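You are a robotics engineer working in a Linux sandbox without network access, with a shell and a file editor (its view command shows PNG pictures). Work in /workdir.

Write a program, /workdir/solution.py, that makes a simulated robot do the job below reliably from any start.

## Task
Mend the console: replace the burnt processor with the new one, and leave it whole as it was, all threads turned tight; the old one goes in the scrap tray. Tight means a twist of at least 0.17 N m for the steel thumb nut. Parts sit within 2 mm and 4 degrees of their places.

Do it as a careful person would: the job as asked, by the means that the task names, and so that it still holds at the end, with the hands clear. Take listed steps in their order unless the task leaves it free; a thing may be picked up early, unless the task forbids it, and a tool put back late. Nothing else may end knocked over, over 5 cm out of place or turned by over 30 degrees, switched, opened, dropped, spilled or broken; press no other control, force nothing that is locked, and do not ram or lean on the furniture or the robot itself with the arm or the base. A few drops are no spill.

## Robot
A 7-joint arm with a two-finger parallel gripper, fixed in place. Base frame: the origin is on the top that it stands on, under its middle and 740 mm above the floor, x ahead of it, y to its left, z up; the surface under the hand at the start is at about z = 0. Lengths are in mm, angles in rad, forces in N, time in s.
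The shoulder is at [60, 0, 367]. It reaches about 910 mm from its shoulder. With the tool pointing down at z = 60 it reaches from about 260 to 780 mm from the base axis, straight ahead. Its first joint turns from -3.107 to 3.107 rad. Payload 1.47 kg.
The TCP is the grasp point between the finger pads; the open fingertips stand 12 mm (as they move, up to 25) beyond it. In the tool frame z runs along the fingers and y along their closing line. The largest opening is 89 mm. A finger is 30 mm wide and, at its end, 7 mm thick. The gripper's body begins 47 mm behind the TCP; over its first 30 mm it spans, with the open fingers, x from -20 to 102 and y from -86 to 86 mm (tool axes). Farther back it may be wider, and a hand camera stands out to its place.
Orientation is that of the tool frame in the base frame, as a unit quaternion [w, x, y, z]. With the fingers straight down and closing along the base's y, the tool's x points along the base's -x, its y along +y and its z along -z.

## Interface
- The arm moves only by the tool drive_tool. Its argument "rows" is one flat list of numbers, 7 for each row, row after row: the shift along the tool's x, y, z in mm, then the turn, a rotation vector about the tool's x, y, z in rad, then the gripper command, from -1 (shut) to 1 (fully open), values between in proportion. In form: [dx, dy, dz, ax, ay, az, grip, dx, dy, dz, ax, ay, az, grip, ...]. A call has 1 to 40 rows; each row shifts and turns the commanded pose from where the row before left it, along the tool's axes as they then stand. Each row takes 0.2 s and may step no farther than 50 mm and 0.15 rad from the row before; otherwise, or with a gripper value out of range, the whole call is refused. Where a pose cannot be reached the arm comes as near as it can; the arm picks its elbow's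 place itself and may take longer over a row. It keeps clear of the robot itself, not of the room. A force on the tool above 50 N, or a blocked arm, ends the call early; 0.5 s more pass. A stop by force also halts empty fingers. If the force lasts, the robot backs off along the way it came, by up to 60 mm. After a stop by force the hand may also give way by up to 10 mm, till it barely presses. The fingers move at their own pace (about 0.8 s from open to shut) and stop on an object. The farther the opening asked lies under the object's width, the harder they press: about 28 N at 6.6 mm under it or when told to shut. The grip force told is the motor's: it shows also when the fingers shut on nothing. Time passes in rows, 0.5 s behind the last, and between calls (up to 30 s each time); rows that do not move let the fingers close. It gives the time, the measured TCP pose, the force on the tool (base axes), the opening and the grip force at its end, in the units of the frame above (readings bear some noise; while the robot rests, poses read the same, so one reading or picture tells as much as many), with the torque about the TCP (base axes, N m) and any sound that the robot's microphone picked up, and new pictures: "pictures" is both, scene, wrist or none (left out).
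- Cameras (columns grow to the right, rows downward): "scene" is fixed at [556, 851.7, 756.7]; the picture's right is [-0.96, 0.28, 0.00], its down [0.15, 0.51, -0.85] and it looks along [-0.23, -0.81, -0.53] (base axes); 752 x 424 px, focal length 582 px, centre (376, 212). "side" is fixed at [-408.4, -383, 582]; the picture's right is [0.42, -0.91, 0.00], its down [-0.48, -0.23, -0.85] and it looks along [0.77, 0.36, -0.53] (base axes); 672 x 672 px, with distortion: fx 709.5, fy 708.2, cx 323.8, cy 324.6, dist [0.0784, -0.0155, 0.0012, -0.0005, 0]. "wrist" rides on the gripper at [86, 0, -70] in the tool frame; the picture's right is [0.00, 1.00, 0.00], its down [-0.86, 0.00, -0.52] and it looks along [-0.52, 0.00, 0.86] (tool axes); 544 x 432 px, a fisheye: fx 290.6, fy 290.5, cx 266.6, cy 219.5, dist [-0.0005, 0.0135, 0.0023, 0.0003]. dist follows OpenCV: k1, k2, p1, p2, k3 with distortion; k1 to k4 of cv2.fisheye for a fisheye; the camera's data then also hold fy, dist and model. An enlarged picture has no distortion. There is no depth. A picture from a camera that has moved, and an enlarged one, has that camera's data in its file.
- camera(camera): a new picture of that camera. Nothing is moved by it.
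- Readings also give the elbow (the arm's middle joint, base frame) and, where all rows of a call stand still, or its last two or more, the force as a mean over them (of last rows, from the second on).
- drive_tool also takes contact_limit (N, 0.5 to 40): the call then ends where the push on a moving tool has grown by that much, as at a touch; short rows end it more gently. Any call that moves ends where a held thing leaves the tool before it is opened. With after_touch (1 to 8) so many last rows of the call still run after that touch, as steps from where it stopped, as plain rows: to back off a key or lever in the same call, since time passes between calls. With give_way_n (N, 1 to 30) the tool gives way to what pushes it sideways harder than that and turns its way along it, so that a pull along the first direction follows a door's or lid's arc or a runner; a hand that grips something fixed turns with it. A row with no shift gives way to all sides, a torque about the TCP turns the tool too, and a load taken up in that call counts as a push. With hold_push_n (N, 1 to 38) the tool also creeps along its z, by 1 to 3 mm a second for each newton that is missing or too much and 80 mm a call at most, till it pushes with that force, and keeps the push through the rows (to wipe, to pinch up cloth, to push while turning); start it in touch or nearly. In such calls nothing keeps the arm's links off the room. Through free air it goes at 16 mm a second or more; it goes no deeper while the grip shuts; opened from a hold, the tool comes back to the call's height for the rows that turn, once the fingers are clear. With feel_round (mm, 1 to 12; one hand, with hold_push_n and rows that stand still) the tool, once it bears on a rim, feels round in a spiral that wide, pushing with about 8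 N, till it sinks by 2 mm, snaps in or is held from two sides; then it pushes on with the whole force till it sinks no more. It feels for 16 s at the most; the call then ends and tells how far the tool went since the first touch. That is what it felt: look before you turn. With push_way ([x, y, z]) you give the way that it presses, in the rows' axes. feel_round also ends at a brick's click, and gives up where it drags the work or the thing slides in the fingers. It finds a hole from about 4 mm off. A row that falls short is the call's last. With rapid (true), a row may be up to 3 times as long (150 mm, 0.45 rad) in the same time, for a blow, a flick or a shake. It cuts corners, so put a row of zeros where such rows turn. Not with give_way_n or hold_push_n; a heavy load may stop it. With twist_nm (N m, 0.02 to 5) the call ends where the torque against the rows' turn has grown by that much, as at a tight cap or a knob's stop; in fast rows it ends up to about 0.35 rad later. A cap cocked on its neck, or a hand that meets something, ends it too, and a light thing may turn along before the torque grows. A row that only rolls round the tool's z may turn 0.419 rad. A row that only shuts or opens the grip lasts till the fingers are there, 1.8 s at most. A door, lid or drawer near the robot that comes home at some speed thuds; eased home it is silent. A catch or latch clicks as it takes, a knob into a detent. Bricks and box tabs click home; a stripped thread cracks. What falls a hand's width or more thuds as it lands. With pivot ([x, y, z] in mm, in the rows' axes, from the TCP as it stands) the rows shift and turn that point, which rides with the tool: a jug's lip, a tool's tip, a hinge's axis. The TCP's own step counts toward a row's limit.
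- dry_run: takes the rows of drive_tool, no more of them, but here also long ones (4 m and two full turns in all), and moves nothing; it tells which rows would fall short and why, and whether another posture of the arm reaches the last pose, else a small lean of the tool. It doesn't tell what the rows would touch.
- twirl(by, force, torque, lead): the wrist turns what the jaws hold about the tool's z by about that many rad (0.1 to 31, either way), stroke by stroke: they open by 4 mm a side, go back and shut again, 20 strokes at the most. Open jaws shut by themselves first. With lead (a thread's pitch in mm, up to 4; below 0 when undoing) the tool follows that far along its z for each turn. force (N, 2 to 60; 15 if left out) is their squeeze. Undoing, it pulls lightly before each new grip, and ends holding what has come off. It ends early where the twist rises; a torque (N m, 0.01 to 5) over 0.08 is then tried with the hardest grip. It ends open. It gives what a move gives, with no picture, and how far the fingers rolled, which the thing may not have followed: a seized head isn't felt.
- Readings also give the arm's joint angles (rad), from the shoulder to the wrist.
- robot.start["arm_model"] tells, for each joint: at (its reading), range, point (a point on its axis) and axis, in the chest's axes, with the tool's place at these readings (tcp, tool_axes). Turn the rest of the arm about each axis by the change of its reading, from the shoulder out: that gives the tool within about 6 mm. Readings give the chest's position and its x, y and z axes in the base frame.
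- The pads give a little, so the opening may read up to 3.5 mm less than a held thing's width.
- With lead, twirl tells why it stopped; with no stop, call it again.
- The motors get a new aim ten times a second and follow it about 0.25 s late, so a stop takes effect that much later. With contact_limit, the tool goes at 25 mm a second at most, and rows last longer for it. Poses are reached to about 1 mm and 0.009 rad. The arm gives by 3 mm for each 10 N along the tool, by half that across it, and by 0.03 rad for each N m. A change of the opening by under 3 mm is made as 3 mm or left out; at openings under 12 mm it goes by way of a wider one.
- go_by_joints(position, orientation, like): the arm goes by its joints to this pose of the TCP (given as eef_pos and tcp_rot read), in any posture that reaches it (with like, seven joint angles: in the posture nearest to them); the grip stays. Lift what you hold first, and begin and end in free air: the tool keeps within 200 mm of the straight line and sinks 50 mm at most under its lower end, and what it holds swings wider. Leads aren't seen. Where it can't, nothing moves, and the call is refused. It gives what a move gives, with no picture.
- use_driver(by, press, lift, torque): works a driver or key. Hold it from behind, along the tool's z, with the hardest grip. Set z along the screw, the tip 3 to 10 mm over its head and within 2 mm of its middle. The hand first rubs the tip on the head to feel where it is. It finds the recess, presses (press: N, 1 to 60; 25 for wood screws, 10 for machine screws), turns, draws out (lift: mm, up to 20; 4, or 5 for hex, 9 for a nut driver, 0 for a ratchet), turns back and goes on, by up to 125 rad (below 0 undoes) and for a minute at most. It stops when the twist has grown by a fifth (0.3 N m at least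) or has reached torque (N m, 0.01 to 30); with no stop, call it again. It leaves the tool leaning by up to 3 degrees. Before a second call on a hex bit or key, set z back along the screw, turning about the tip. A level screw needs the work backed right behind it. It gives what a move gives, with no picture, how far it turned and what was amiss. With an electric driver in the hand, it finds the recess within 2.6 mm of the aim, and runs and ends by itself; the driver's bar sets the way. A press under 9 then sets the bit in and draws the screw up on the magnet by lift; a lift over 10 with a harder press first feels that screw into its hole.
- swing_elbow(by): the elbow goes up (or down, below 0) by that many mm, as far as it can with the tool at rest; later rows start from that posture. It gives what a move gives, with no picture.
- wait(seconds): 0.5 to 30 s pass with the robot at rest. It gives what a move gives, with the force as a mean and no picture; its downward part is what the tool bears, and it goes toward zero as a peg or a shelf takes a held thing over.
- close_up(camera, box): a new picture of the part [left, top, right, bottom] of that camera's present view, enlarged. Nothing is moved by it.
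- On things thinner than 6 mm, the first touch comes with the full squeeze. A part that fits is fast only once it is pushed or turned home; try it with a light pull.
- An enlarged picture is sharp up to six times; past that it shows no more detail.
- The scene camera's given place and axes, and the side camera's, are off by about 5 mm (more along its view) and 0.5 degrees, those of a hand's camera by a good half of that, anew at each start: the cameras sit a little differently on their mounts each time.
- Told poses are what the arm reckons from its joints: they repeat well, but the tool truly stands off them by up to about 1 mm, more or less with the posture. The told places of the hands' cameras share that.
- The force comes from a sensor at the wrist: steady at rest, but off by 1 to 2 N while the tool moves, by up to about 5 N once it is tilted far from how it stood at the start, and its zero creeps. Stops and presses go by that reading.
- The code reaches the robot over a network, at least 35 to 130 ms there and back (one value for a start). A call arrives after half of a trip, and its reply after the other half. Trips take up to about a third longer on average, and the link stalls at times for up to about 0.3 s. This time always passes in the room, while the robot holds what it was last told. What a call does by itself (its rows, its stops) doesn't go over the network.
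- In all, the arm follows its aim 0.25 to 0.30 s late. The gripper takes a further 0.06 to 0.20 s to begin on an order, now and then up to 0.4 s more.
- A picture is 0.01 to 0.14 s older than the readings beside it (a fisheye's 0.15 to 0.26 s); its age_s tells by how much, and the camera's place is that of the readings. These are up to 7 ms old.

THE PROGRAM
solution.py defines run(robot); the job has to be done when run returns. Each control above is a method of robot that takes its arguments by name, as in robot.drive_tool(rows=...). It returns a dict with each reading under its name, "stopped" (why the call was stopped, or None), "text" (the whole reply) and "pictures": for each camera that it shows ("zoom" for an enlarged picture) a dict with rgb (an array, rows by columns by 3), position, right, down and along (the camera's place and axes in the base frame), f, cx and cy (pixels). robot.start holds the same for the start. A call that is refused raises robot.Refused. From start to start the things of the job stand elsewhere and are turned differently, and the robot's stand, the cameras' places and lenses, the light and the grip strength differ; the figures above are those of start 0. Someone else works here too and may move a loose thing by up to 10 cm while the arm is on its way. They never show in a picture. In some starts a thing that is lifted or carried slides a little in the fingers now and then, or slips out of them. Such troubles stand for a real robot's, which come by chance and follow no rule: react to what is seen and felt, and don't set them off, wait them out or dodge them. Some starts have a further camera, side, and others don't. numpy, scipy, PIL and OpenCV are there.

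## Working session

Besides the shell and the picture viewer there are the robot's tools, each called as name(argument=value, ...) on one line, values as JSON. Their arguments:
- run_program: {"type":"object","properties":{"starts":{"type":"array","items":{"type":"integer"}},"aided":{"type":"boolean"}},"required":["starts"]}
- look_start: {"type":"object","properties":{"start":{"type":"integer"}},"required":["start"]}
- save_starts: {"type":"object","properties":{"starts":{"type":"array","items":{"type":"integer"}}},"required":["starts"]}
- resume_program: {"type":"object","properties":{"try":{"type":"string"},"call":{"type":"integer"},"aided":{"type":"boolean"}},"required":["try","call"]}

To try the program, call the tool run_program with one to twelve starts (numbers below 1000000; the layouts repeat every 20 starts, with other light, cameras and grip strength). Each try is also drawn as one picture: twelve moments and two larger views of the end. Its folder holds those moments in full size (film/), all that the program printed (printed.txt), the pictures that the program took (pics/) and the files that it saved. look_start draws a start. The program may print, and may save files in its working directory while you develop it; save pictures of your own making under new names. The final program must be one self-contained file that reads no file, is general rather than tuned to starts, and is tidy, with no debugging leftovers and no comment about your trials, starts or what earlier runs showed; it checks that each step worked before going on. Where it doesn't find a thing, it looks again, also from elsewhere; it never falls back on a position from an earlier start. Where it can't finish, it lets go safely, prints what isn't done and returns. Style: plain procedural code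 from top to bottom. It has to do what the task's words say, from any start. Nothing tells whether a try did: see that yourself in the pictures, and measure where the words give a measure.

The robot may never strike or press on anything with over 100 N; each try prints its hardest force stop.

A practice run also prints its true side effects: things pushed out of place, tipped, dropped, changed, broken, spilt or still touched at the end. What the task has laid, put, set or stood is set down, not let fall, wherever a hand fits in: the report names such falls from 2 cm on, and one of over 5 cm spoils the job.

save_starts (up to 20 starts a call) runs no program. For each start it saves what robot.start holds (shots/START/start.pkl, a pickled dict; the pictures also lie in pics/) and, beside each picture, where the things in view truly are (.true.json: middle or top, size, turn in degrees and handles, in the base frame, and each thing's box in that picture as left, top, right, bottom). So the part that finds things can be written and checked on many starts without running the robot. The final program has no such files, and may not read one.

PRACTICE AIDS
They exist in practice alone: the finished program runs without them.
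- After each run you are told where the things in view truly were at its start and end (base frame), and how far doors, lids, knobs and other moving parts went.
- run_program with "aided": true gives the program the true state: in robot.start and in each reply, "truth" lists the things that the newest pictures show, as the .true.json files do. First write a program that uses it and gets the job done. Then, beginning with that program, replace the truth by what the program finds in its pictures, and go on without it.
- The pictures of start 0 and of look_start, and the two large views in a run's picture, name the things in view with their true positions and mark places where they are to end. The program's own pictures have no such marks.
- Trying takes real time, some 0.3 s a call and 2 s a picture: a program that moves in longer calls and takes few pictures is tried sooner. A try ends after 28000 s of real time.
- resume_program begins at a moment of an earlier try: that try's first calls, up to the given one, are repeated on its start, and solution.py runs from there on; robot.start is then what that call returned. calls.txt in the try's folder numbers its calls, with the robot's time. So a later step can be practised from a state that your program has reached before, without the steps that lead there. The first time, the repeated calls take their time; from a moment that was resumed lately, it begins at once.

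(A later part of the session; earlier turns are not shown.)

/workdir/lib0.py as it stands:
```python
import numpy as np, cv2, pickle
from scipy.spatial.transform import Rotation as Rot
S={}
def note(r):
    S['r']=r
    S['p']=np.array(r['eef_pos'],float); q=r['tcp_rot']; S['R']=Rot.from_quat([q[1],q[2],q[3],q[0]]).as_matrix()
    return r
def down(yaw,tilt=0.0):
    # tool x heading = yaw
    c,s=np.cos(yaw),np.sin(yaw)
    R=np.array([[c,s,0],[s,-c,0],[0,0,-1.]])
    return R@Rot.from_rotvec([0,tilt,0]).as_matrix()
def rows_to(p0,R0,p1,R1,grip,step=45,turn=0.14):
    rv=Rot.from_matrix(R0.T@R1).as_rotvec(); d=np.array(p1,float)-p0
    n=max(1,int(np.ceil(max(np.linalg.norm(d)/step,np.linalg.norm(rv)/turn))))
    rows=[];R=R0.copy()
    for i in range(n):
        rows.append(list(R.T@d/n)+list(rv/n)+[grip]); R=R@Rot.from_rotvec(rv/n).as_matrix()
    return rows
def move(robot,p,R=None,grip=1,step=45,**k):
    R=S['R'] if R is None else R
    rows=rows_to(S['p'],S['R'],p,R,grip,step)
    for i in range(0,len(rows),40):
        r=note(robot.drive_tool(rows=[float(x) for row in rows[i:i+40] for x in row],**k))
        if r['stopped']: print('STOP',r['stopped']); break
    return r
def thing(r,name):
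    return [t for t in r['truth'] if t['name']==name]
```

```bash
cd /workdir; ls runs/002_start0 runs/002_start0/pics; cat runs/002_start0/calls.txt; head -c 3500 runs/002_start0/printed.txt
```

```text
runs/002_start0:
calls.txt
film
film.png
pics
printed.txt
solution.py

runs/002_start0/pics:
000_scene.json
000_scene.png
000_side.json
000_side.png
000_wrist.json
000_wrist.png
001_zoom.json
001_zoom.png
002_zoom.json
002_zoom.png
003_zoom.json
003_zoom.png
004_zoom.json
004_zoom.png
005_zoom.json
005_zoom.png
006_zoom.json
006_zoom.png
007_wrist.json
007_wrist.png
008_zoom.json
008_zoom.png
009_wrist.json
009_wrist.png
010_zoom.json
010_zoom.png
011_wrist.json
011_wrist.png
013_wrist.json
013_wrist.png
014_zoom.json
014_zoom.png
1 0.1 s close_up
2 0.2 s close_up
3 0.3 s close_up
4 0.4 s close_up
5 0.5 s close_up
6 0.6 s close_up
7 2.6 s drive_tool
8 2.7 s close_up
9 3.9 s drive_tool
10 4.0 s close_up
11 5.8 s drive_tool
12 6.7 s drive_tool
13 6.8 s close_up
[{'name': 'new processor', 'centre': [380.0, 86.0, 15.0], 'size': [44.0, 44.0, 9.0], 'yaw': -135.0, 'tilt': 0, 'foot_top_z': [10.0, 19.0]}, {'name': 'heat sink', 'centre': [321.0, -137.0, 47.0], 'size': [128.0, 52.0, 37.0], 'yaw': -135.0, 'tilt': 0, 'foot_top_z': [29.0, 66.0]}, {'name': 'cooling fan', 'centre': [321.0, -137.0, 62.0], 'size': [132.0, 50.0, 15.0], 'yaw': -135.0, 'tilt': 0, 'foot_top_z': [55.0, 70.0]}, {'name': 'steel thumb nut', 'centre': [361.0, -98.0, 76.0], 'size': [25.0, 25.0, 13.0], 'yaw': -135.0, 'tilt': 0, 'foot_top_z': [70.0, 83.0]}, {'name': 'steel thumb nut', 'centre': [281.0, -177.0, 76.0], 'size': [25.0, 25.0, 13.0], 'yaw': -135.0, 'tilt': 0, 'foot_top_z': [70.0, 83.0]}, {'name': 'scrap tray', 'top': [137.0, -309.0, 4.0], 'size': [84.0, 84.0], 'yaw': 47.0}, {'name': 'leaflet', 'centre':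 [489.0, -317.0, 133.0], 'size': [420.0, 193.0, 265.0], 'yaw': -133.0, 'tilt': 0, 'foot_top_z': [0.0, 265.0]}, {'name': 'open console', 'centre': [331.0, -147.0, 42.0], 'size': [230.0, 156.0, 83.0], 'yaw': -135.0, 'tilt': 0, 'foot_top_z': [0.0, 83.0]}]
2.02 times; it has an f, cx and cy of its own
{'position': array([556. , 851.7, 756.7]), 'right': array([-0.9609,  0.277 ,  0.    ]), 'down': array([ 0.1468,  0.5092, -0.848 ]), 'along': array([-0.2349, -0.8148, -0.53  ]), 'f': 1176.0, 'cx': 630.4, 'cy': 246.3, 'age_s': 0.106, 'rgb': (424, 752, 3)}
3.32 times; it has an f, cx and cy of its own
{'position': array([ 336.2, -217.5,  421.7]), 'right': array([7.0e-04, 1.0e+00, 1.2e-03]), 'down': array([ 0.8555, -0.0012,  0.5179]), 'along': array([ 5.179e-01,  6.000e-04, -8.555e-01]), 'f': 964.9, 'cx': 462.1, 'cy': 175.2, 'age_s': 0.23, 'rgb': (544, 544, 3)}
time: 2.6
eef_pos: [339.5, -156.2, 199.9]
tcp_rot: [0.0, 0.385, 0.923, -0.001]
ft_force: [0.3, -0.1, -0.1]
ft_torque: [0.01, 0.04, 0.0]
grip_width: 88.7
grasp_force: 0.0
joint angles: [-1.344, -0.426, 0.881, 2.723, 0.476, 0.759, 3.065]
elbow: [79.0, 97.3, 648.0]
joints allow a turn about the tool's z of: [0.349, -6.283]
chest position: [-0.2, -0.2, 367.0]
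chest axes: [[1.0, 0.0, 0.0], [0.0, 1.0, 0.0], [0.0, 0.0, 1.0]]
time: 3.9
eef_pos: [341.1, -155.4, 130.4]
tcp_rot: [0.001, 0.38, 0.925, 0.002]
ft_force: [0.0, -0.2, -0.4]
ft_torque: [0.04, -0.01, 0.0]
grip_width: 88.7
grasp_force: 0.0
joint angles: [-1.848, -0.206, 1.44, 2.763, 0.489, 0.452, 3.063]
elbow: [125.1, 37.0, 655.1]
joints allow a turn about the tool's z of: [0.349, -6.283]
chest position: [-0.2, -0.2, 367.0]
chest axes: [[1.0, 0.0, 0.0], [0.0, 1.0, 0.0], [0.0, 0.0, 1.0]]
time: 5.8
eef_pos: [373.2, 37.1, 128.8]
tcp_rot: [-0.002, 0.365, 0.931, 0.002]
ft_force: [0.2, -0.1, 0.2]
ft_torque: [0.02, 0.02, 0.0]
grip_width: 88.7
grasp_force: 0.0
joint angles: [-1.311, -1.304, 1.56, 2.67, 1.438, 1.344, 3.063]
elbow: [37.8, 287.0, 445.0]
out of reach, approached as far as the arm can: row 5 (row 5: joint 7 at its end (1 is at the shoulder); short by 9.0 mm and 0.035 rad)
joints allow a turn about the tool's z of: [0.0, -6.283]
chest position: [-0.2, -0.2, 367.0]
chest axes: [[1.0, 0.0001, 0.0], [-0.0001, 1.0, 0.0], [0.0, 0.0, 1.0]]
time: 6.7
eef_pos: [373.5, 42.9, 119.4]
tcp_rot: [-0.002, 0.364, 0.932, 0.003]
ft_force: [0.1, -0.2, -0.1]
ft_torque: [0.02, 0.0, 0.0]
grip_width: 88.7
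grasp_force: 0.0
joint angles: [-1.304, -1.482, 1.58, 2.663, 1.539, 1.494, 3.06]
elbow: [34.0, 295.1, 393.0]
out of reach, approached as far as the arm can: row 1 (row 1: joint 7 at its end (1 is at the shoulder); short by 19.0 mm and 0.017 rad)
joints al
```

View /workdir/runs/002_start0/pics/005_zoom.png

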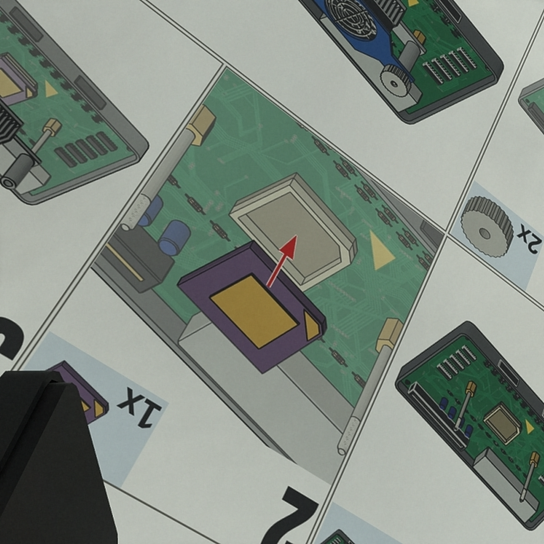

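View /workdir/runs/002_start0/pics/003_zoom.png

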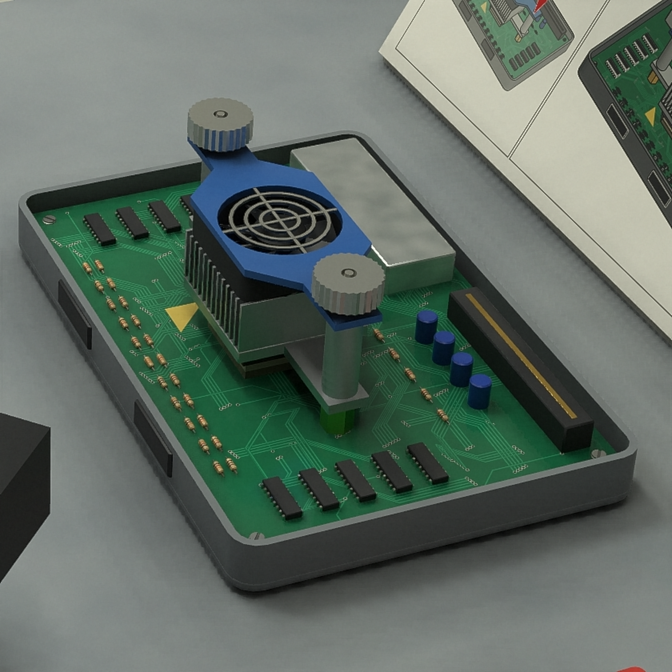

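View /workdir/runs/002_start0/pics/010_zoom.png

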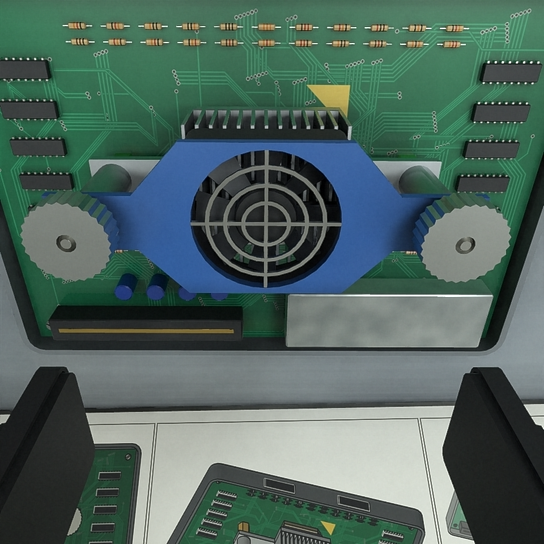

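View /workdir/runs/002_start0/pics/004_zoom.png

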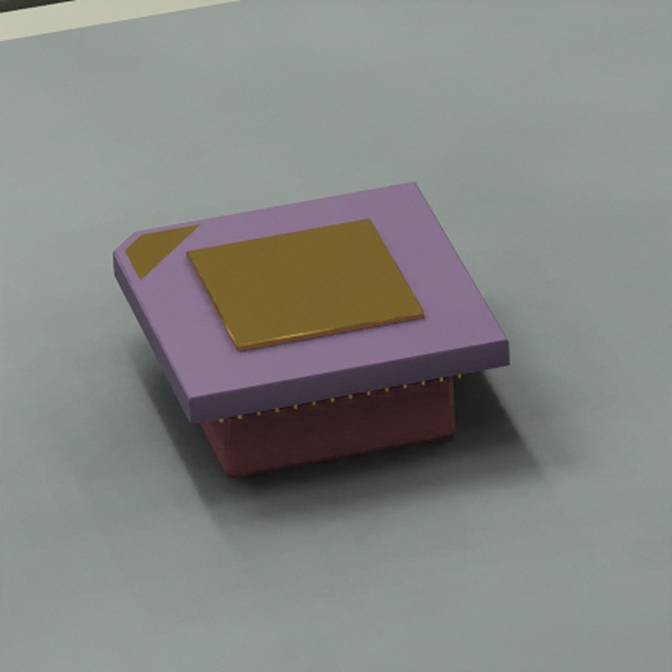

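View /workdir/runs/002_start0/pics/007_wrist.png

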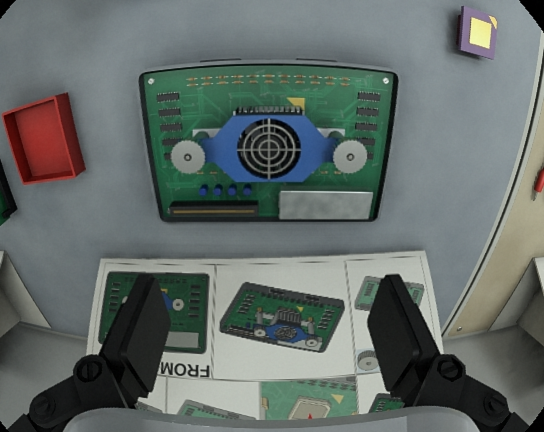

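View /workdir/runs/002_start0/pics/006_zoom.png

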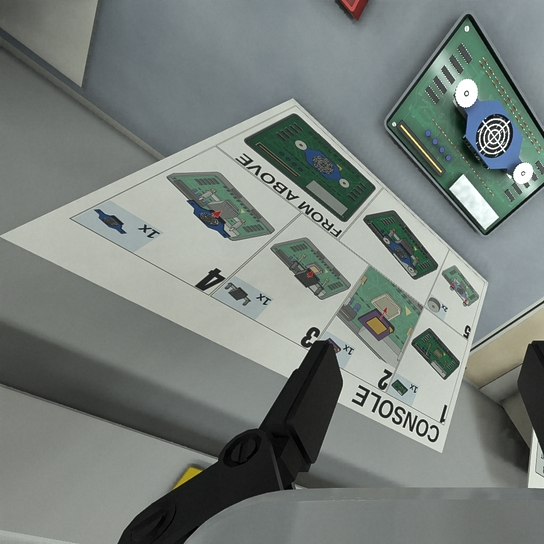

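View /workdir/runs/002_start0/pics/002_zoom.png

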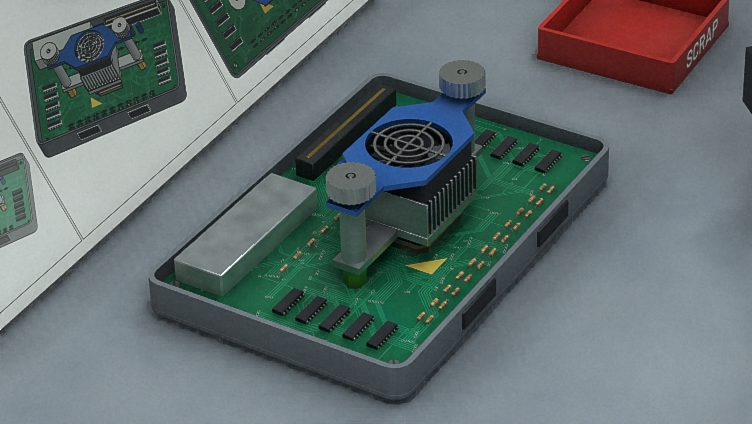

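View /workdir/runs/002_start0/film.png

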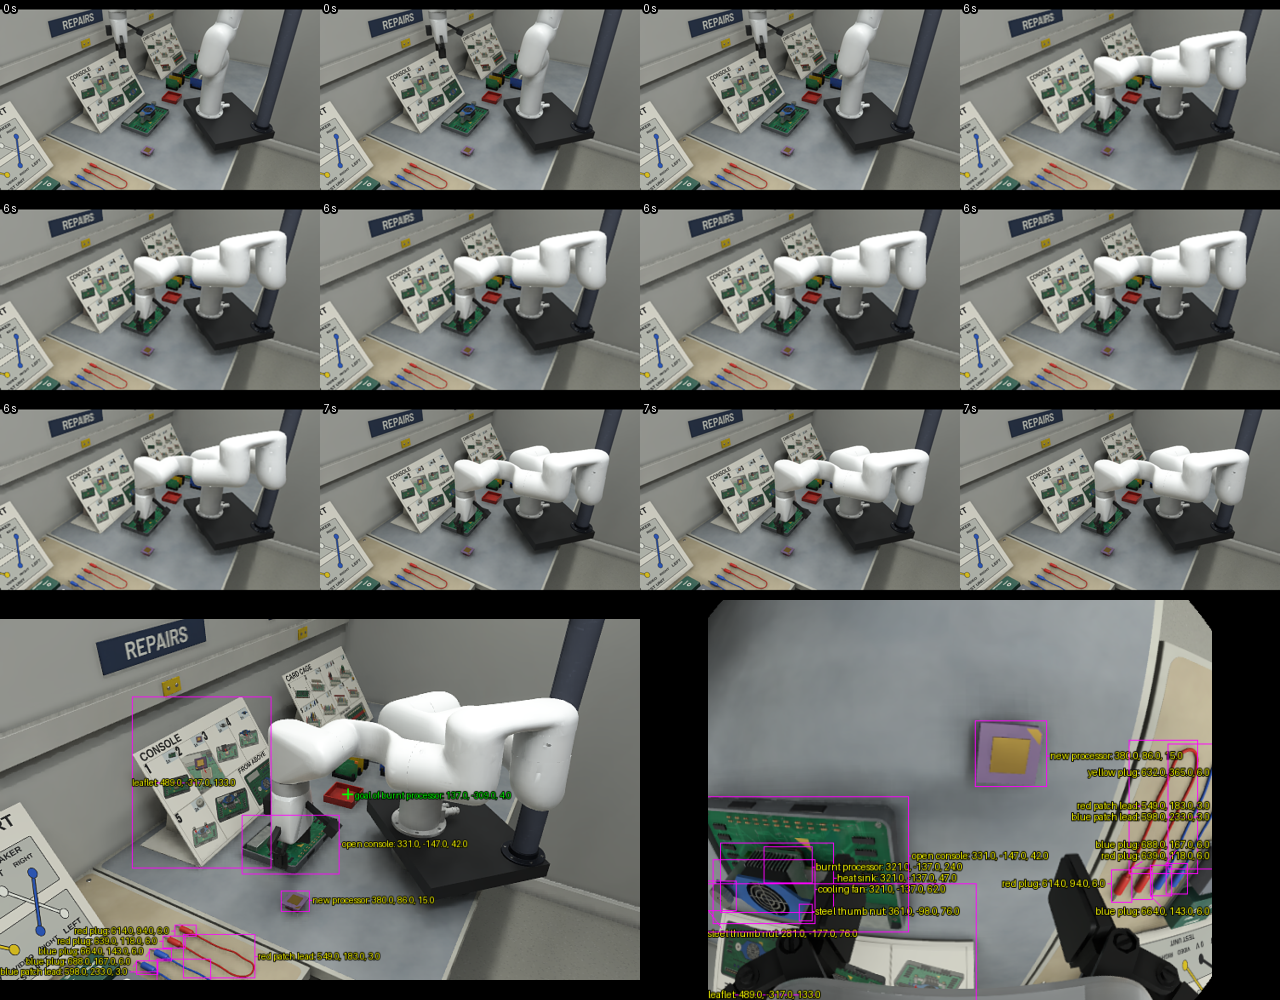

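```bash
cd /workdir
cat >> lib0.py <<'E'
def fk(q):
    m=S['arm']; T=np.eye(4)
    for a,p,qi,q0 in zip(m['axis'],m['point'],q,m['at']):
        a=np.array(a)/np.linalg.norm(a); R=Rot.from_rotvec(a*(qi-q0)).as_matrix(); M=np.eye(4); M[:3,:3]=R; M[:3,3]=np.array(p)-R@p; T=T@M
    return T[:3,:3]@m['tcp']+T[:3,3]+S['chest'], T[:3,:3]@np.array(m['tool_axes']).T
def wrap(a): return (a+np.pi)%(2*np.pi)-np.pi
def posture(p,R):
    from scipy.optimize import least_squares
    az=np.arctan2(p[1],p[0]-60); j7=wrap(az-np.arctan2(R[1,0],R[0,0]))
    def f(x):
        q=[x[0],x[1],0,x[2],x[3],x[4],x[5]]; P,Q=fk(q)
        return np.r_[P-p,300*Rot.from_matrix(Q.T@R).as_rotvec()]
    s=least_squares(f,[az,0.2,1.9,0,1.0,j7]); x=s.x
    return [float(v) for v in [x[0],x[1],0,x[2],x[3],x[4],x[5]]],np.linalg.norm(s.fun)
def quat(R):
    q=Rot.from_matrix(R).as_quat(); return [float(q[3]),float(q[0]),float(q[1]),float(q[2])]
def joints(robot,p,R):
    p=np.array(p,float); q,e=posture(p,R)
    r=note(robot.go_by_joints(position=[float(x) for x in p],orientation=quat(R),like=q))
    return r
def brief(tag,r):
    skip=('chest','elbow','joints allow')
    print(tag,'|',' | '.join(l for l in r['text'].split('\n') if not l.startswith(skip)))
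def init(robot):
    r=note(robot.start)
    if 'arm_model' in r: S['arm']=r['arm_model']
    else: S['arm']=pickle.load(open('/workdir/shots/0/start.pkl','rb'))['arm_model']
    S['chest']=np.array([0,0,367.])
    return r
def still(robot,grip,n=2,**k):
    return note(robot.drive_tool(rows=[0,0,0,0,0,0,grip]*n,**k))
def G(w): return float(np.clip(2*w/88.7-1,-1,1))
E
cat lib0.py > solution.py; cat >> solution.py <<'E'
def run(robot):
    r=init(robot)
    print(fk(r['joint angles']))
    R=down(np.radians(45))
    c=np.array([321.2,-137.4]); u=np.array([1,1])/2**.5
    A=c+56*u
    print(posture(np.array([*A,300]),R))
    brief('joints',joints(robot,[*A,300],R))
    brief('still',still(robot,1))
    brief('mv',move(robot,[*A,140],R))
    brief('still',still(robot,1))
    brief('wait',note(robot.wait(seconds=1)))
    for i in range(3): brief('mv',move(robot,[*A,140],R))
    for i in range(3): brief('x+0.3',note(robot.drive_tool(rows=[0.3,0,0,0,0,0,1])))
    brief('x-0.9',note(robot.drive_tool(rows=[-0.9,0,0,0,0,0,1])))
    brief('open40',still(robot,G(40),1))
    robot.close_up(camera='wrist',box=[130,80,410,360])
    brief('mv',move(robot,[*A,85],R,G(40),step=15,pictures='wrist'))
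    robot.close_up(camera='side',box=[330,260,430,360])
    brief('shut',still(robot,-1,1))
    robot.close_up(camera='side',box=[330,260,430,360])
    robot.close_up(camera='wrist',box=[190,180,350,340])
    brief('open40',still(robot,G(36),1))
    for i in range(3):
        r=note(robot.twirl(by=-31,lead=-1.0,force=30)); brief('twirl',r); print(thing(r,'steel thumb nut'))
        robot.close_up(camera='side',box=[330,260,430,360])
        if r['grip_width']<26: break
    r=robot.camera(camera='wrist'); print(r.keys(),thing(r,'steel thumb nut'))
E
```

```text
(no output)
```

run_program(starts=[0], aided=true)

```text
start 0: the program ran to its end; ended at 232 s after 27 calls; force stops 0; side effects: cpu nut0 is still touched; picture: runs/003_start0/film.png
truly, at the start (base frame, mm): new processor middle [380.0, 86.0, 15.0], turned -135.0 degrees; heat sink middle [321.0, -137.0, 47.0], turned -135.0 degrees; cooling fan middle [321.0, -137.0, 62.0], turned -135.0 degrees; steel thumb nut middle [361.0, -98.0, 76.0], turned -135.0 degrees; steel thumb nut middle [281.0, -177.0, 76.0], turned -135.0 degrees; scrap tray top [137.0, -309.0, 4.0], turned 47.0 degrees; leaflet middle [489.0, -317.0, 133.0], turned -133.0 degrees; open console middle [331.0, -147.0, 42.0], turned -135.0 degrees
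truly, at the end (base frame, mm): new processor middle [380.0, 86.0, 15.0], turned -135.0 degrees; heat sink middle [324.0, -142.0, 48.0], turned -135.0 degrees; cooling fan middle [324.0, -142.0, 63.0], turned -135.0 degrees; steel thumb nut middle [364.0, -102.0, 86.0], turned -113.0 degrees; steel thumb nut middle [284.0, -181.0, 76.0], turned -136.0 degrees; scrap tray top [137.0, -309.0, 4.0], turned 47.0 degrees; open console middle [334.0, -152.0, 42.0], turned -136.0 degrees; leaflet middle [489.0, -317.0, 133.0], turned -133.0 degrees; scrap tray middle [137.0, -309.0, 11.0], turned -133.0 degrees; red plug middle [614.0, 94.0, 6.0], turned 45.0 degrees; red patch lead middle [549.0, 183.0, 3.0]; red plug middle [639.0, 118.0, 6.0], turned 45.0 degrees; blue plug middle [664.0, 143.0, 6.0], turned 45.0 degrees; blue patch lead middle [598.0, 233.0, 3.0]; memory card middle [97.0, -424.0, 37.0], turned -135.0 degrees; blue plug middle [688.0, 167.0, 6.0], turned 45.0 degrees
360.8, -97.6, 85.5] | tcp_rot: [0.001, 0.924, 0.383, 0.0] | ft_force: [-0.2, 0.0, 0.0] | mean force: [0.07, -0.05, 0.15] | ft_torque: [-0.01, -0.03, 0.0] | grip_width: 36.4 | grasp_force: 0.0 | joint angles: [-0.29, 0.134, -0.021, 2.793, 0.01, 0.213, -1.107]
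twirl | time: 84.4 | eef_pos: [366.0, -104.5, 95.8] | tcp_rot: [0.002, 0.406, 0.914, 0.001] | ft_force: [0.0, 0.1, -0.1] | mean force: [0.0, 0.13, 0.03] | ft_torque: [-0.02, -0.01, 0.0] | grip_width: 88.7 | grasp_force: 0.1 | joint angles: [-0.508, 0.106, 0.162, 2.773, -0.061, 0.258, -2.592] | fingers rolled: -7.749 | strokes: 5
[{'name': 'steel thumb nut', 'centre': [364.0, -102.0, 77.0], 'size': [25.0, 25.0, 13.0], 'yaw': -124.0, 'tilt': 0, 'foot_top_z': [71.0, 84.0]}, {'name': 'steel thumb nut', 'centre': [284.0, -181.0, 76.0], 'size': [25.0, 25.0, 13.0], 'yaw': -136.0, 'tilt': 0, 'foot_top_z': [70.0, 83.0]}]
twirl | time: 159.8 | eef_pos: [364.3, -102.6, 98.2] | tcp_rot: [-0.006, 0.326, 0.945, 0.002] | ft_force: [0.3, 0.1, 0.2] | mean force: [0.19, 0.11, 0.01] | ft_torque: [-0.02, 0.04, -0.01] | grip_width: 36.0 | grasp_force: 0.0 | joint angles: [-0.483, 0.094, 0.148, 2.772, -0.033, 0.288, -2.782] | fingers rolled: -15.882 | strokes: 6
[{'name': 'steel thumb nut', 'centre': [364.0, -102.0, 79.0], 'size': [25.0, 25.0, 13.0], 'yaw': 66.0, 'tilt': 0, 'foot_top_z': [73.0, 86.0]}, {'name': 'steel thumb nut', 'centre': [284.0, -181.0, 76.0], 'size': [25.0, 25.0, 13.0], 'yaw': -136.0, 'tilt': 0, 'foot_top_z': [70.0, 83.0]}]
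twirl | time: 231.3 | eef_pos: [364.6, -102.6, 104.8] | tcp_rot: [-0.007, 0.325, 0.946, -0.003] | ft_force: [0.2, 0.2, -0.4] | ft_torque: [-0.03, 0.02, -0.02] | grip_width: 24.0 | grasp_force: 27.8 | joint angles: [-0.442, 0.066, 0.112, 2.77, -0.042, 0.319, -2.77] | fingers rolled: -15.708 | strokes: 6 | stopped: it has come off its thread and is still held
[{'name': 'steel thumb nut', 'centre': [364.0, -102.0, 86.0], 'size': [25.0, 25.0, 13.0], 'yaw': -113.0, 'tilt': 0, 'foot_top_z': [79.0, 93.0]}, {'name': 'steel thumb nut', 'centre': [284.0, -181.0, 76.0], 'size': [25.0, 25.0, 13.0], 'yaw': -136.0, 'tilt': 0, 'foot_top_z': [70.0, 83.0]}]
dict_keys(['stopped', 'text', 'taken', 'truth', 'pictures']) [{'name': 'steel thumb nut', 'centre': [364.0, -102.0, 86.0], 'size': [25.0, 25.0, 13.0], 'yaw': -113.0, 'tilt': 0, 'foot_top_z': [79.0, 92.0]}, {'name': 'steel thumb nut', 'centre': [284.0, -181.0, 76.0], 'size': [25.0, 25.0, 13.0], 'yaw': -136.0, 'tilt': 0, 'foot_top_z': [70.0, 83.0]}]
```

```bash
cd /workdir; cut -c1-420 runs/003_start0/printed.txt | head -24; ls runs/003_start0/pics | grep png
```

```text
(array([ 421.94035961, -218.68943827,  351.67262553]), array([[-9.99999476e-01,  8.93436641e-04, -6.55510330e-04],
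       [ 8.92590822e-04,  9.99999027e-01,  1.15266046e-03],
       [ 6.56449359e-04,  1.15198459e-03, -9.99999211e-01]]))
([-0.3142350321374875, -0.5049400784884142, 0.0, 2.5931375078806105, 0.00010127555676063962, 1.0534004967508297, -1.099745237260667], np.float64(3.090009979799652e-12))
joints | time: 5.1 | eef_pos: [360.5, -97.2, 300.4] | tcp_rot: [0.002, 0.924, 0.384, 0.001] | ft_force: [0.2, -0.3, 0.1] | ft_torque: [0.04, 0.02, 0.0] | grip_width: 88.7 | grasp_force: 0.0 | joint angles: [-0.307, -0.51, -0.005, 2.595, -0.003, 1.052, -1.096]
still | time: 6.1 | eef_pos: [360.4, -97.7, 300.2] | tcp_rot: [0.001, 0.924, 0.383, 0.0] | ft_force: [0.0, -0.3, 0.2] | mean force: [0.02, -0.06, 0.08] | ft_torque: [0.04, 0.0, 0.0] | grip_width: 88.7 | grasp_force: 0.0 | joint angles: [-0.307, -0.508, -0.005, 2.595, -0.003, 1.052, -1.096]
mv | time: 7.6 | eef_pos: [361.7, -97.5, 139.4] | tcp_rot: [0.0, 0.924, 0.383, 0.0] | ft_force: [-0.3, -0.1, 0.0] | ft_torque: [0.01, -0.05, 0.01] | grip_width: 88.7 | grasp_force: 0.0 | joint angles: [-0.291, -0.091, -0.023, 2.794, -0.007, 0.438, -1.093]
still | time: 8.6 | eef_pos: [361.3, -97.2, 139.5] | tcp_rot: [0.001, 0.924, 0.383, 0.0] | ft_force: [-0.2, -0.1, 0.1] | mean force: [0.03, -0.11, 0.19] | ft_torque: [0.02, -0.03, 0.0] | grip_width: 88.7 | grasp_force: 0.0 | joint angles: [-0.291, -0.094, -0.023, 2.798, -0.007, 0.436, -1.093]
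wait | time: 10.2 | eef_pos: [361.4, -97.2, 139.5] | tcp_rot: [0.001, 0.924, 0.383, 0.0] | ft_force: [0.0, -0.1, 0.0] | mean force: [0.01, -0.1, 0.19] | ft_torque: [0.01, -0.01, 0.01] | grip_width: 88.7 | grasp_force: 0.2 | joint angles: [-0.291, -0.094, -0.023, 2.798, -0.007, 0.436, -1.093]
mv | time: 11.0 | eef_pos: [360.0, -98.1, 139.7] | tcp_rot: [0.001, 0.924, 0.383, 0.0] | ft_force: [-0.2, -0.1, 0.2] | ft_torque: [0.0, -0.04, 0.0] | grip_width: 88.7 | grasp_force: 0.0 | joint angles: [-0.293, -0.096, -0.024, 2.801, -0.009, 0.435, -1.096]
mv | time: 11.8 | eef_pos: [361.2, -97.6, 140.6] | tcp_rot: [-0.005, 0.924, 0.383, 0.0] | ft_force: [-0.1, 0.0, 0.0] | ft_torque: [0.0, -0.02, 0.01] | grip_width: 88.7 | grasp_force: 0.0 | joint angles: [-0.288, -0.093, -0.028, 2.789, 0.012, 0.454, -1.112]
mv | time: 12.6 | eef_pos: [361.3, -98.7, 139.7] | tcp_rot: [0.001, 0.924, 0.383, 0.0] | ft_force: [-0.1, 0.0, 0.0] | ft_torque: [0.0, -0.02, 0.0] | grip_width: 88.7 | grasp_force: 0.1 | joint angles: [-0.293, -0.093, -0.024, 2.796, -0.009, 0.436, -1.094]
x+0.3 | time: 13.4 | eef_pos: [361.2, -98.6, 139.6] | tcp_rot: [0.001, 0.924, 0.383, 0.0] | ft_force: [0.3, 0.0, -0.1] | ft_torque: [0.0, 0.04, 0.0] | grip_width: 88.7 | grasp_force: 0.1 | joint angles: [-0.291, -0.094, -0.024, 2.798, -0.009, 0.436, -1.096]
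x+0.3 | time: 14.2 | eef_pos: [361.4, -97.5, 139.8] | tcp_rot: [0.001, 0.924, 0.383, 0.0] | ft_force: [0.2, -0.1, 0.1] | ft_torque: [0.01, 0.02, 0.0] | grip_width: 88.7 | grasp_force: 0.0 | joint angles: [-0.29, -0.093, -0.023, 2.798, -0.007, 0.436, -1.093]
x+0.3 | time: 15.1 | eef_pos: [361.4, -97.5, 139.8] | tcp_rot: [0.001, 0.924, 0.383, 0.0] | ft_force: [0.1, 0.1, -0.1] | ft_torque: [-0.02, 0.01, 0.0] | grip_width: 88.7 | grasp_force: 0.1 | joint angles: [-0.291, -0.093, -0.023, 2.798, -0.007, 0.436, -1.093]
x-0.9 | time: 15.9 | eef_pos: [361.1, -98.5, 139.6] | tcp_rot: [0.001, 0.924, 0.383, 0.0] | ft_force: [-0.1, -0.1, 0.0] | ft_torque: [0.01, -0.03, 0.0] | grip_width: 88.7 | grasp_force: 0.1 | joint angles: [-0.291, -0.093, -0.024, 2.798, -0.007, 0.436, -1.096]
open40 | time: 17.3 | eef_pos: [361.1, -98.5, 139.5] | tcp_rot: [0.001, 0.924, 0.383, 0.0] | ft_force: [0.1, 0.1, 0.4] | mean force: [0.11, 0.05, 0.1] | ft_torque: [-0.02, 0.02, 0.0] | grip_width: 40.0 | grasp_force: 0.0 | joint angles: [-0.291, -0.093, -0.024, 2.798, -0.007, 0.436, -1.096]
mv | time: 18.8 | eef_pos: [360.9, -97.5, 85.5] | tcp_rot: [0.001, 0.924, 0.383, 0.0] | ft_force: [-0.2, -0.2, 0.2] | ft_torque: [0.02, -0.02, 0.0] | grip_width: 40.0 | grasp_force: 0.0 | joint angles: [-0.29, 0.134, -0.021, 2.793, 0.009, 0.213, -1.105]
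shut | time: 20.2 | eef_pos: [360.8, -97.6, 85.6] | tcp_rot: [0.001, 0.924, 0.383, 0.0] | ft_force: [0.4, -0.5, 0.2] | mean force: [0.11, -0.08, 0.32] | ft_torque: [-0.08, -0.11, 0.05] | grip_width: 24.5 | grasp_force: 27.5 | joint angles: [-0.29, 0.134, -0.023, 2.794, 0.009, 0.213, -1.105]
open40 | time: 21.6 | eef_pos: [360.8, -97.6, 85.5] | tcp_rot: [0.001, 0.924, 0.383, 0.0] | ft_force: [-0.2, 0.0, 0.0] | mean force: [0.07, -0.05, 0.15] | ft_torque: [-0.01, -0.03, 0.0] | grip_width: 36.4 | grasp_force: 0.0 | joint angles: [-0.29, 0.134, -0.021, 2.793, 0.01, 0.213, -1.107]
twirl | time: 84.4 | eef_pos: [366.0, -104.5, 95.8] | tcp_rot: [0.002, 0.406, 0.914, 0.001] | ft_force: [0.0, 0.1, -0.1] | mean force: [0.0, 0.13, 0.03] | ft_torque: [-0.02, -0.01, 0.0] | grip_width: 88.7 | grasp_force: 0.1 | joint angles: [-0.508, 0.106, 0.162, 2.773, -0.061, 0.258, -2.592] | fingers rolled: -7.749 | strokes: 5
[{'name': 'steel thumb nut', 'centre': [364.0, -102.0, 77.0], 'size': [25.0, 25.0, 13.0], 'yaw': -124.0, 'tilt': 0, 'foot_top_z': [71.0, 84.0]}, {'name': 'steel thumb nut', 'centre': [284.0, -181.0, 76.0], 'size': [25.0, 25.0, 13.0], 'yaw': -136.0, 'tilt': 0, 'foot_top_z': [70.0, 83.0]}]
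twirl | time: 159.8 | eef_pos: [364.3, -102.6, 98.2] | tcp_rot: [-0.006, 0.326, 0.945, 0.002] | ft_force: [0.3, 0.1, 0.2] | mean force: [0.19, 0.11, 0.01] | ft_torque: [-0.02, 0.04, -0.01] | grip_width: 36.0 | grasp_force: 0.0 | joint angles: [-0.483, 0.094, 0.148, 2.772, -0.033, 0.288, -2.782] | fingers rolled: -15.882 | strokes: 6
[{'name': 'steel thumb nut', 'centre': [364.0, -102.0, 79.0], 'size': [25.0, 25.0, 13.0], 'yaw': 66.0, 'tilt': 0, 'foot_top_z': [73.0, 86.0]}, {'name': 'steel thumb nut', 'centre': [284.0, -181.0, 76.0], 'size': [25.0, 25.0, 13.0], 'yaw': -136.0, 'tilt': 0, 'foot_top_z': [70.0, 83.0]}]
000_scene.png
000_side.png
000_wrist.png
017_zoom.png
018_wrist.png
019_zoom.png
021_zoom.png
022_zoom.png
027_zoom.png
030_zoom.png
033_zoom.png
034_wrist.png
```

View /workdir/runs/003_start0/film.png

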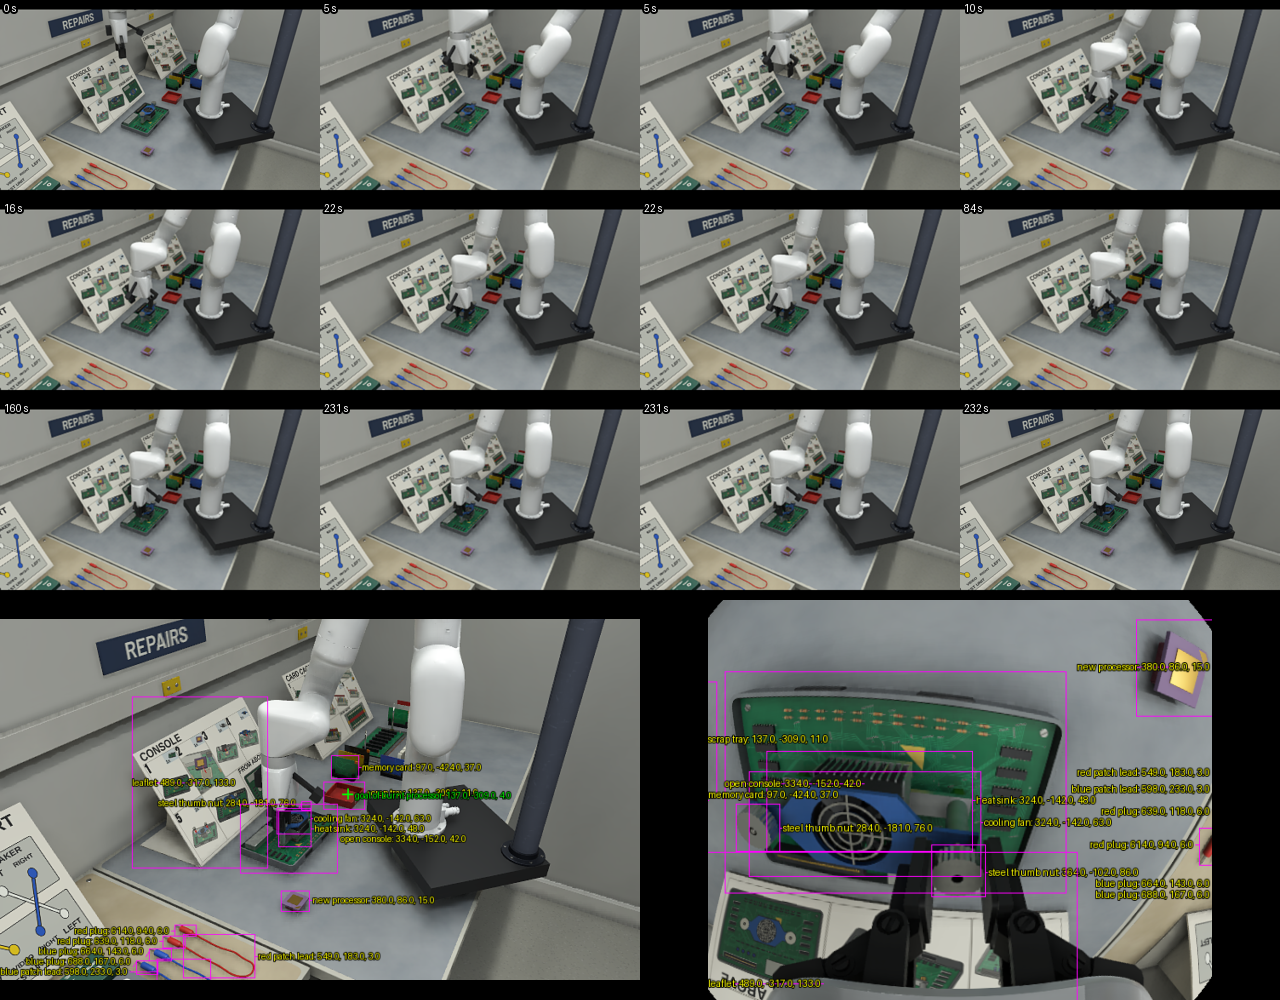

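```bash
cd /workdir; cat > mont.py <<'E'
import sys
from PIL import Image, ImageDraw
def mont(files,out,w=450,cols=3):
    ims=[Image.open(f).convert('RGB') for f in files]
    ims=[im.resize((w,int(im.height*w/im.width)),Image.LANCZOS) for im in ims]
    h=max(i.height for i in ims); rows=(len(ims)+cols-1)//cols
    W=Image.new('RGB',(w*min(cols,len(ims)),h*rows))
    for i,im in enumerate(ims):
        ImageDraw.Draw(im).text((3,3),files[i].split('/')[-1],fill=(255,255,0))
        W.paste(im,((i%cols)*w,(i//cols)*h))
    W.save(out)
if __name__=='__main__':
    import glob
    run=sys.argv[1]; w=int(sys.argv[2]); cols=int(sys.argv[3])
    d=glob.glob(f'/workdir/runs/{run}*')[0]
    files=[sorted(glob.glob(f'{d}/pics/{int(n):03d}_*.png'))[-1] if n.isdigit() else glob.glob(f'{d}/{n}')[0] for n in sys.argv[4:]]
    mont(files,'/tmp/m.png',w,cols)
E
python3 mont.py 003 450 3 19 21 22 27 30 33
```

```text
(no output)
```

View /tmp/m.png

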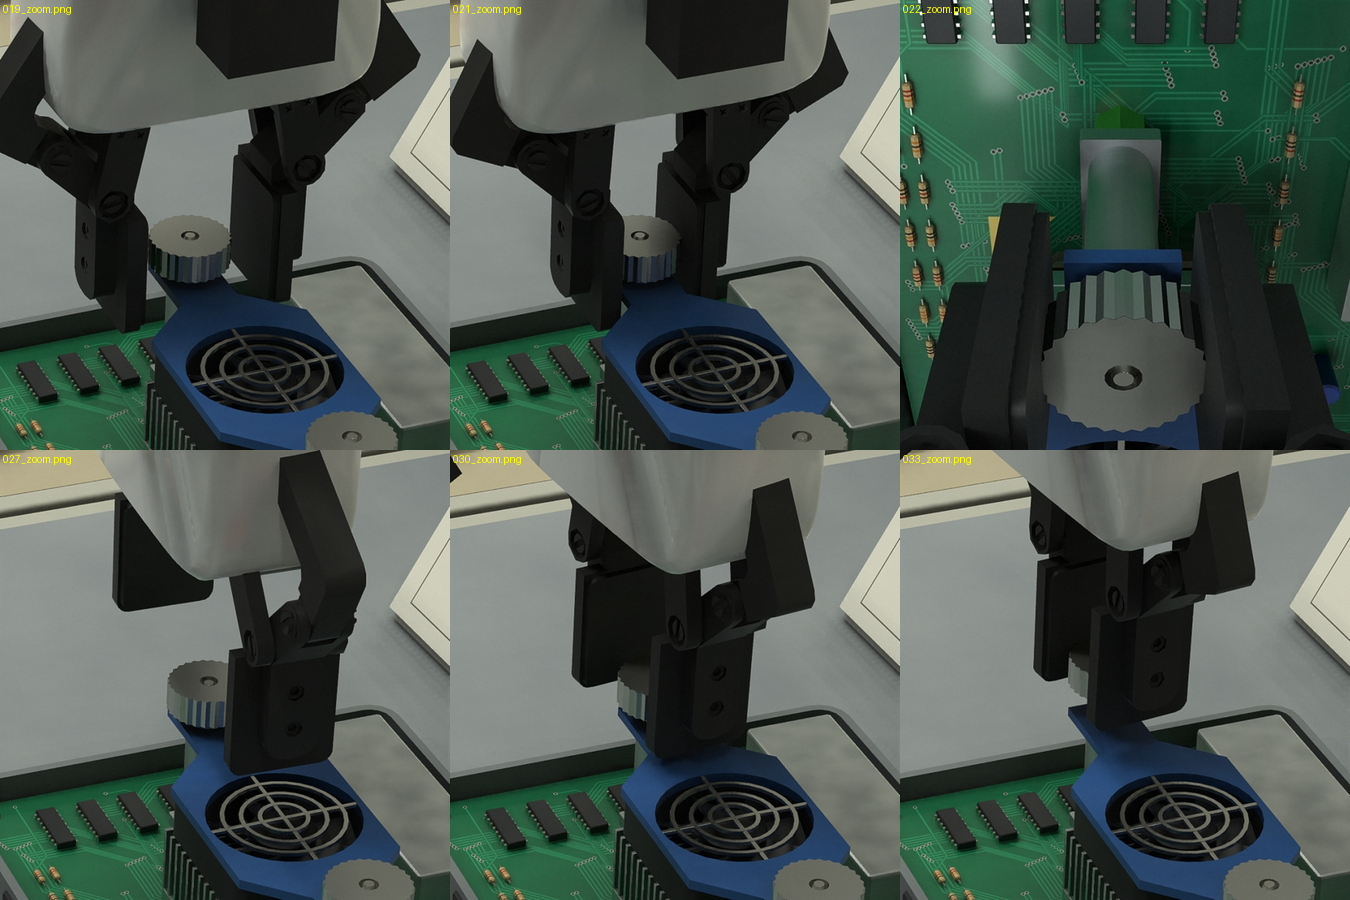

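```bash
cd /workdir
python3 - <<'E'
import pickle
m=pickle.load(open('/workdir/shots/0/start.pkl','rb'))['arm_model']
s=open('/workdir/lib0.py').read().replace("pickle.load(open('/workdir/shots/0/start.pkl','rb'))['arm_model']",repr(m))
s+='''
def tip(w): return 12+55*np.cos(np.arcsin((w/2-8.9)/55))-42.04
def settle(robot,p,R,grip,n=2,**k):
    r=move(robot,p,R,grip,**k)
    for i in range(n):
        if np.linalg.norm(S['p']-p)<0.6: break
        r=move(robot,p,R,grip)
    return r
def zoomat(robot,cam,P,half):
    pic=robot.start['pictures'][cam] if cam!='wrist' else None
    d=np.array(P)-pic['position']; z=d@pic['along']; u=pic['cx']+pic['f']*(d@pic['right'])/z; v=pic['cy']+pic['f']*(d@pic['down'])/z
    h=half*pic['f']/z
    return robot.close_up(camera=cam,box=[int(u-h),int(v-h),int(u+h),int(v+h)])
'''
open('/workdir/lib0.py','w').write(s)
E
cat lib0.py > solution.py; cat >> solution.py <<'E'
def run(robot):
    r=init(robot)
    R=down(np.radians(45))
    c=np.array([321.2,-137.4]); u=np.array([1,1])/2**.5; v=np.array([-1,1])/2**.5
    joints(robot,[*c,300],R)
    move(robot,[*c,150],R)
    out=[]
    for i in range(15):
        note(robot.drive_tool(rows=[0.2,0.0,0,0,0,0,1])); out.append(round(float((S['p'][:2]-c)@u),2))
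    print('creep',out)
    parks=[c+u*130+v*170,c+u*170+v*190]
    for k,sg in enumerate([1,-1]):
        A=c+sg*56*u
        joints(robot,[*A,150],R)
        settle(robot,[*A,150],R,G(40))
        brief('mv',settle(robot,[*A,98],R,G(40),step=15))
        for i in range(4):
            r=note(robot.twirl(by=-31,lead=-0.8,force=25)); brief('twirl',r); print(thing(r,'steel thumb nut'),thing(r,'open console'))
            if r['grip_width']<26: break
        move(robot,S['p']+[0,0,40],S['R'],-1,step=15)
        robot.close_up(camera='wrist',box=[190,180,350,340])
        zoomat(robot,'side',[*A,95],45)
        move(robot,[*A,150],R,-1)
        move(robot,[*parks[k],150],R,-1)
        move(robot,[*parks[k],40],R,-1)
        brief('touch',move(robot,[*parks[k],20],R,-1,step=3,contact_limit=3))
        still(robot,G(40),1)
        move(robot,[*parks[k],60],R,G(40),step=15)
        robot.close_up(camera='wrist',box=[170,100,370,300])
        r=move(robot,[*parks[k],150],R,G(70),pictures='wrist'); print(thing(r,'steel thumb nut'))
    move(robot,[*c,150],R,G(70),pictures='both')
E
```

```text
(no output)
```

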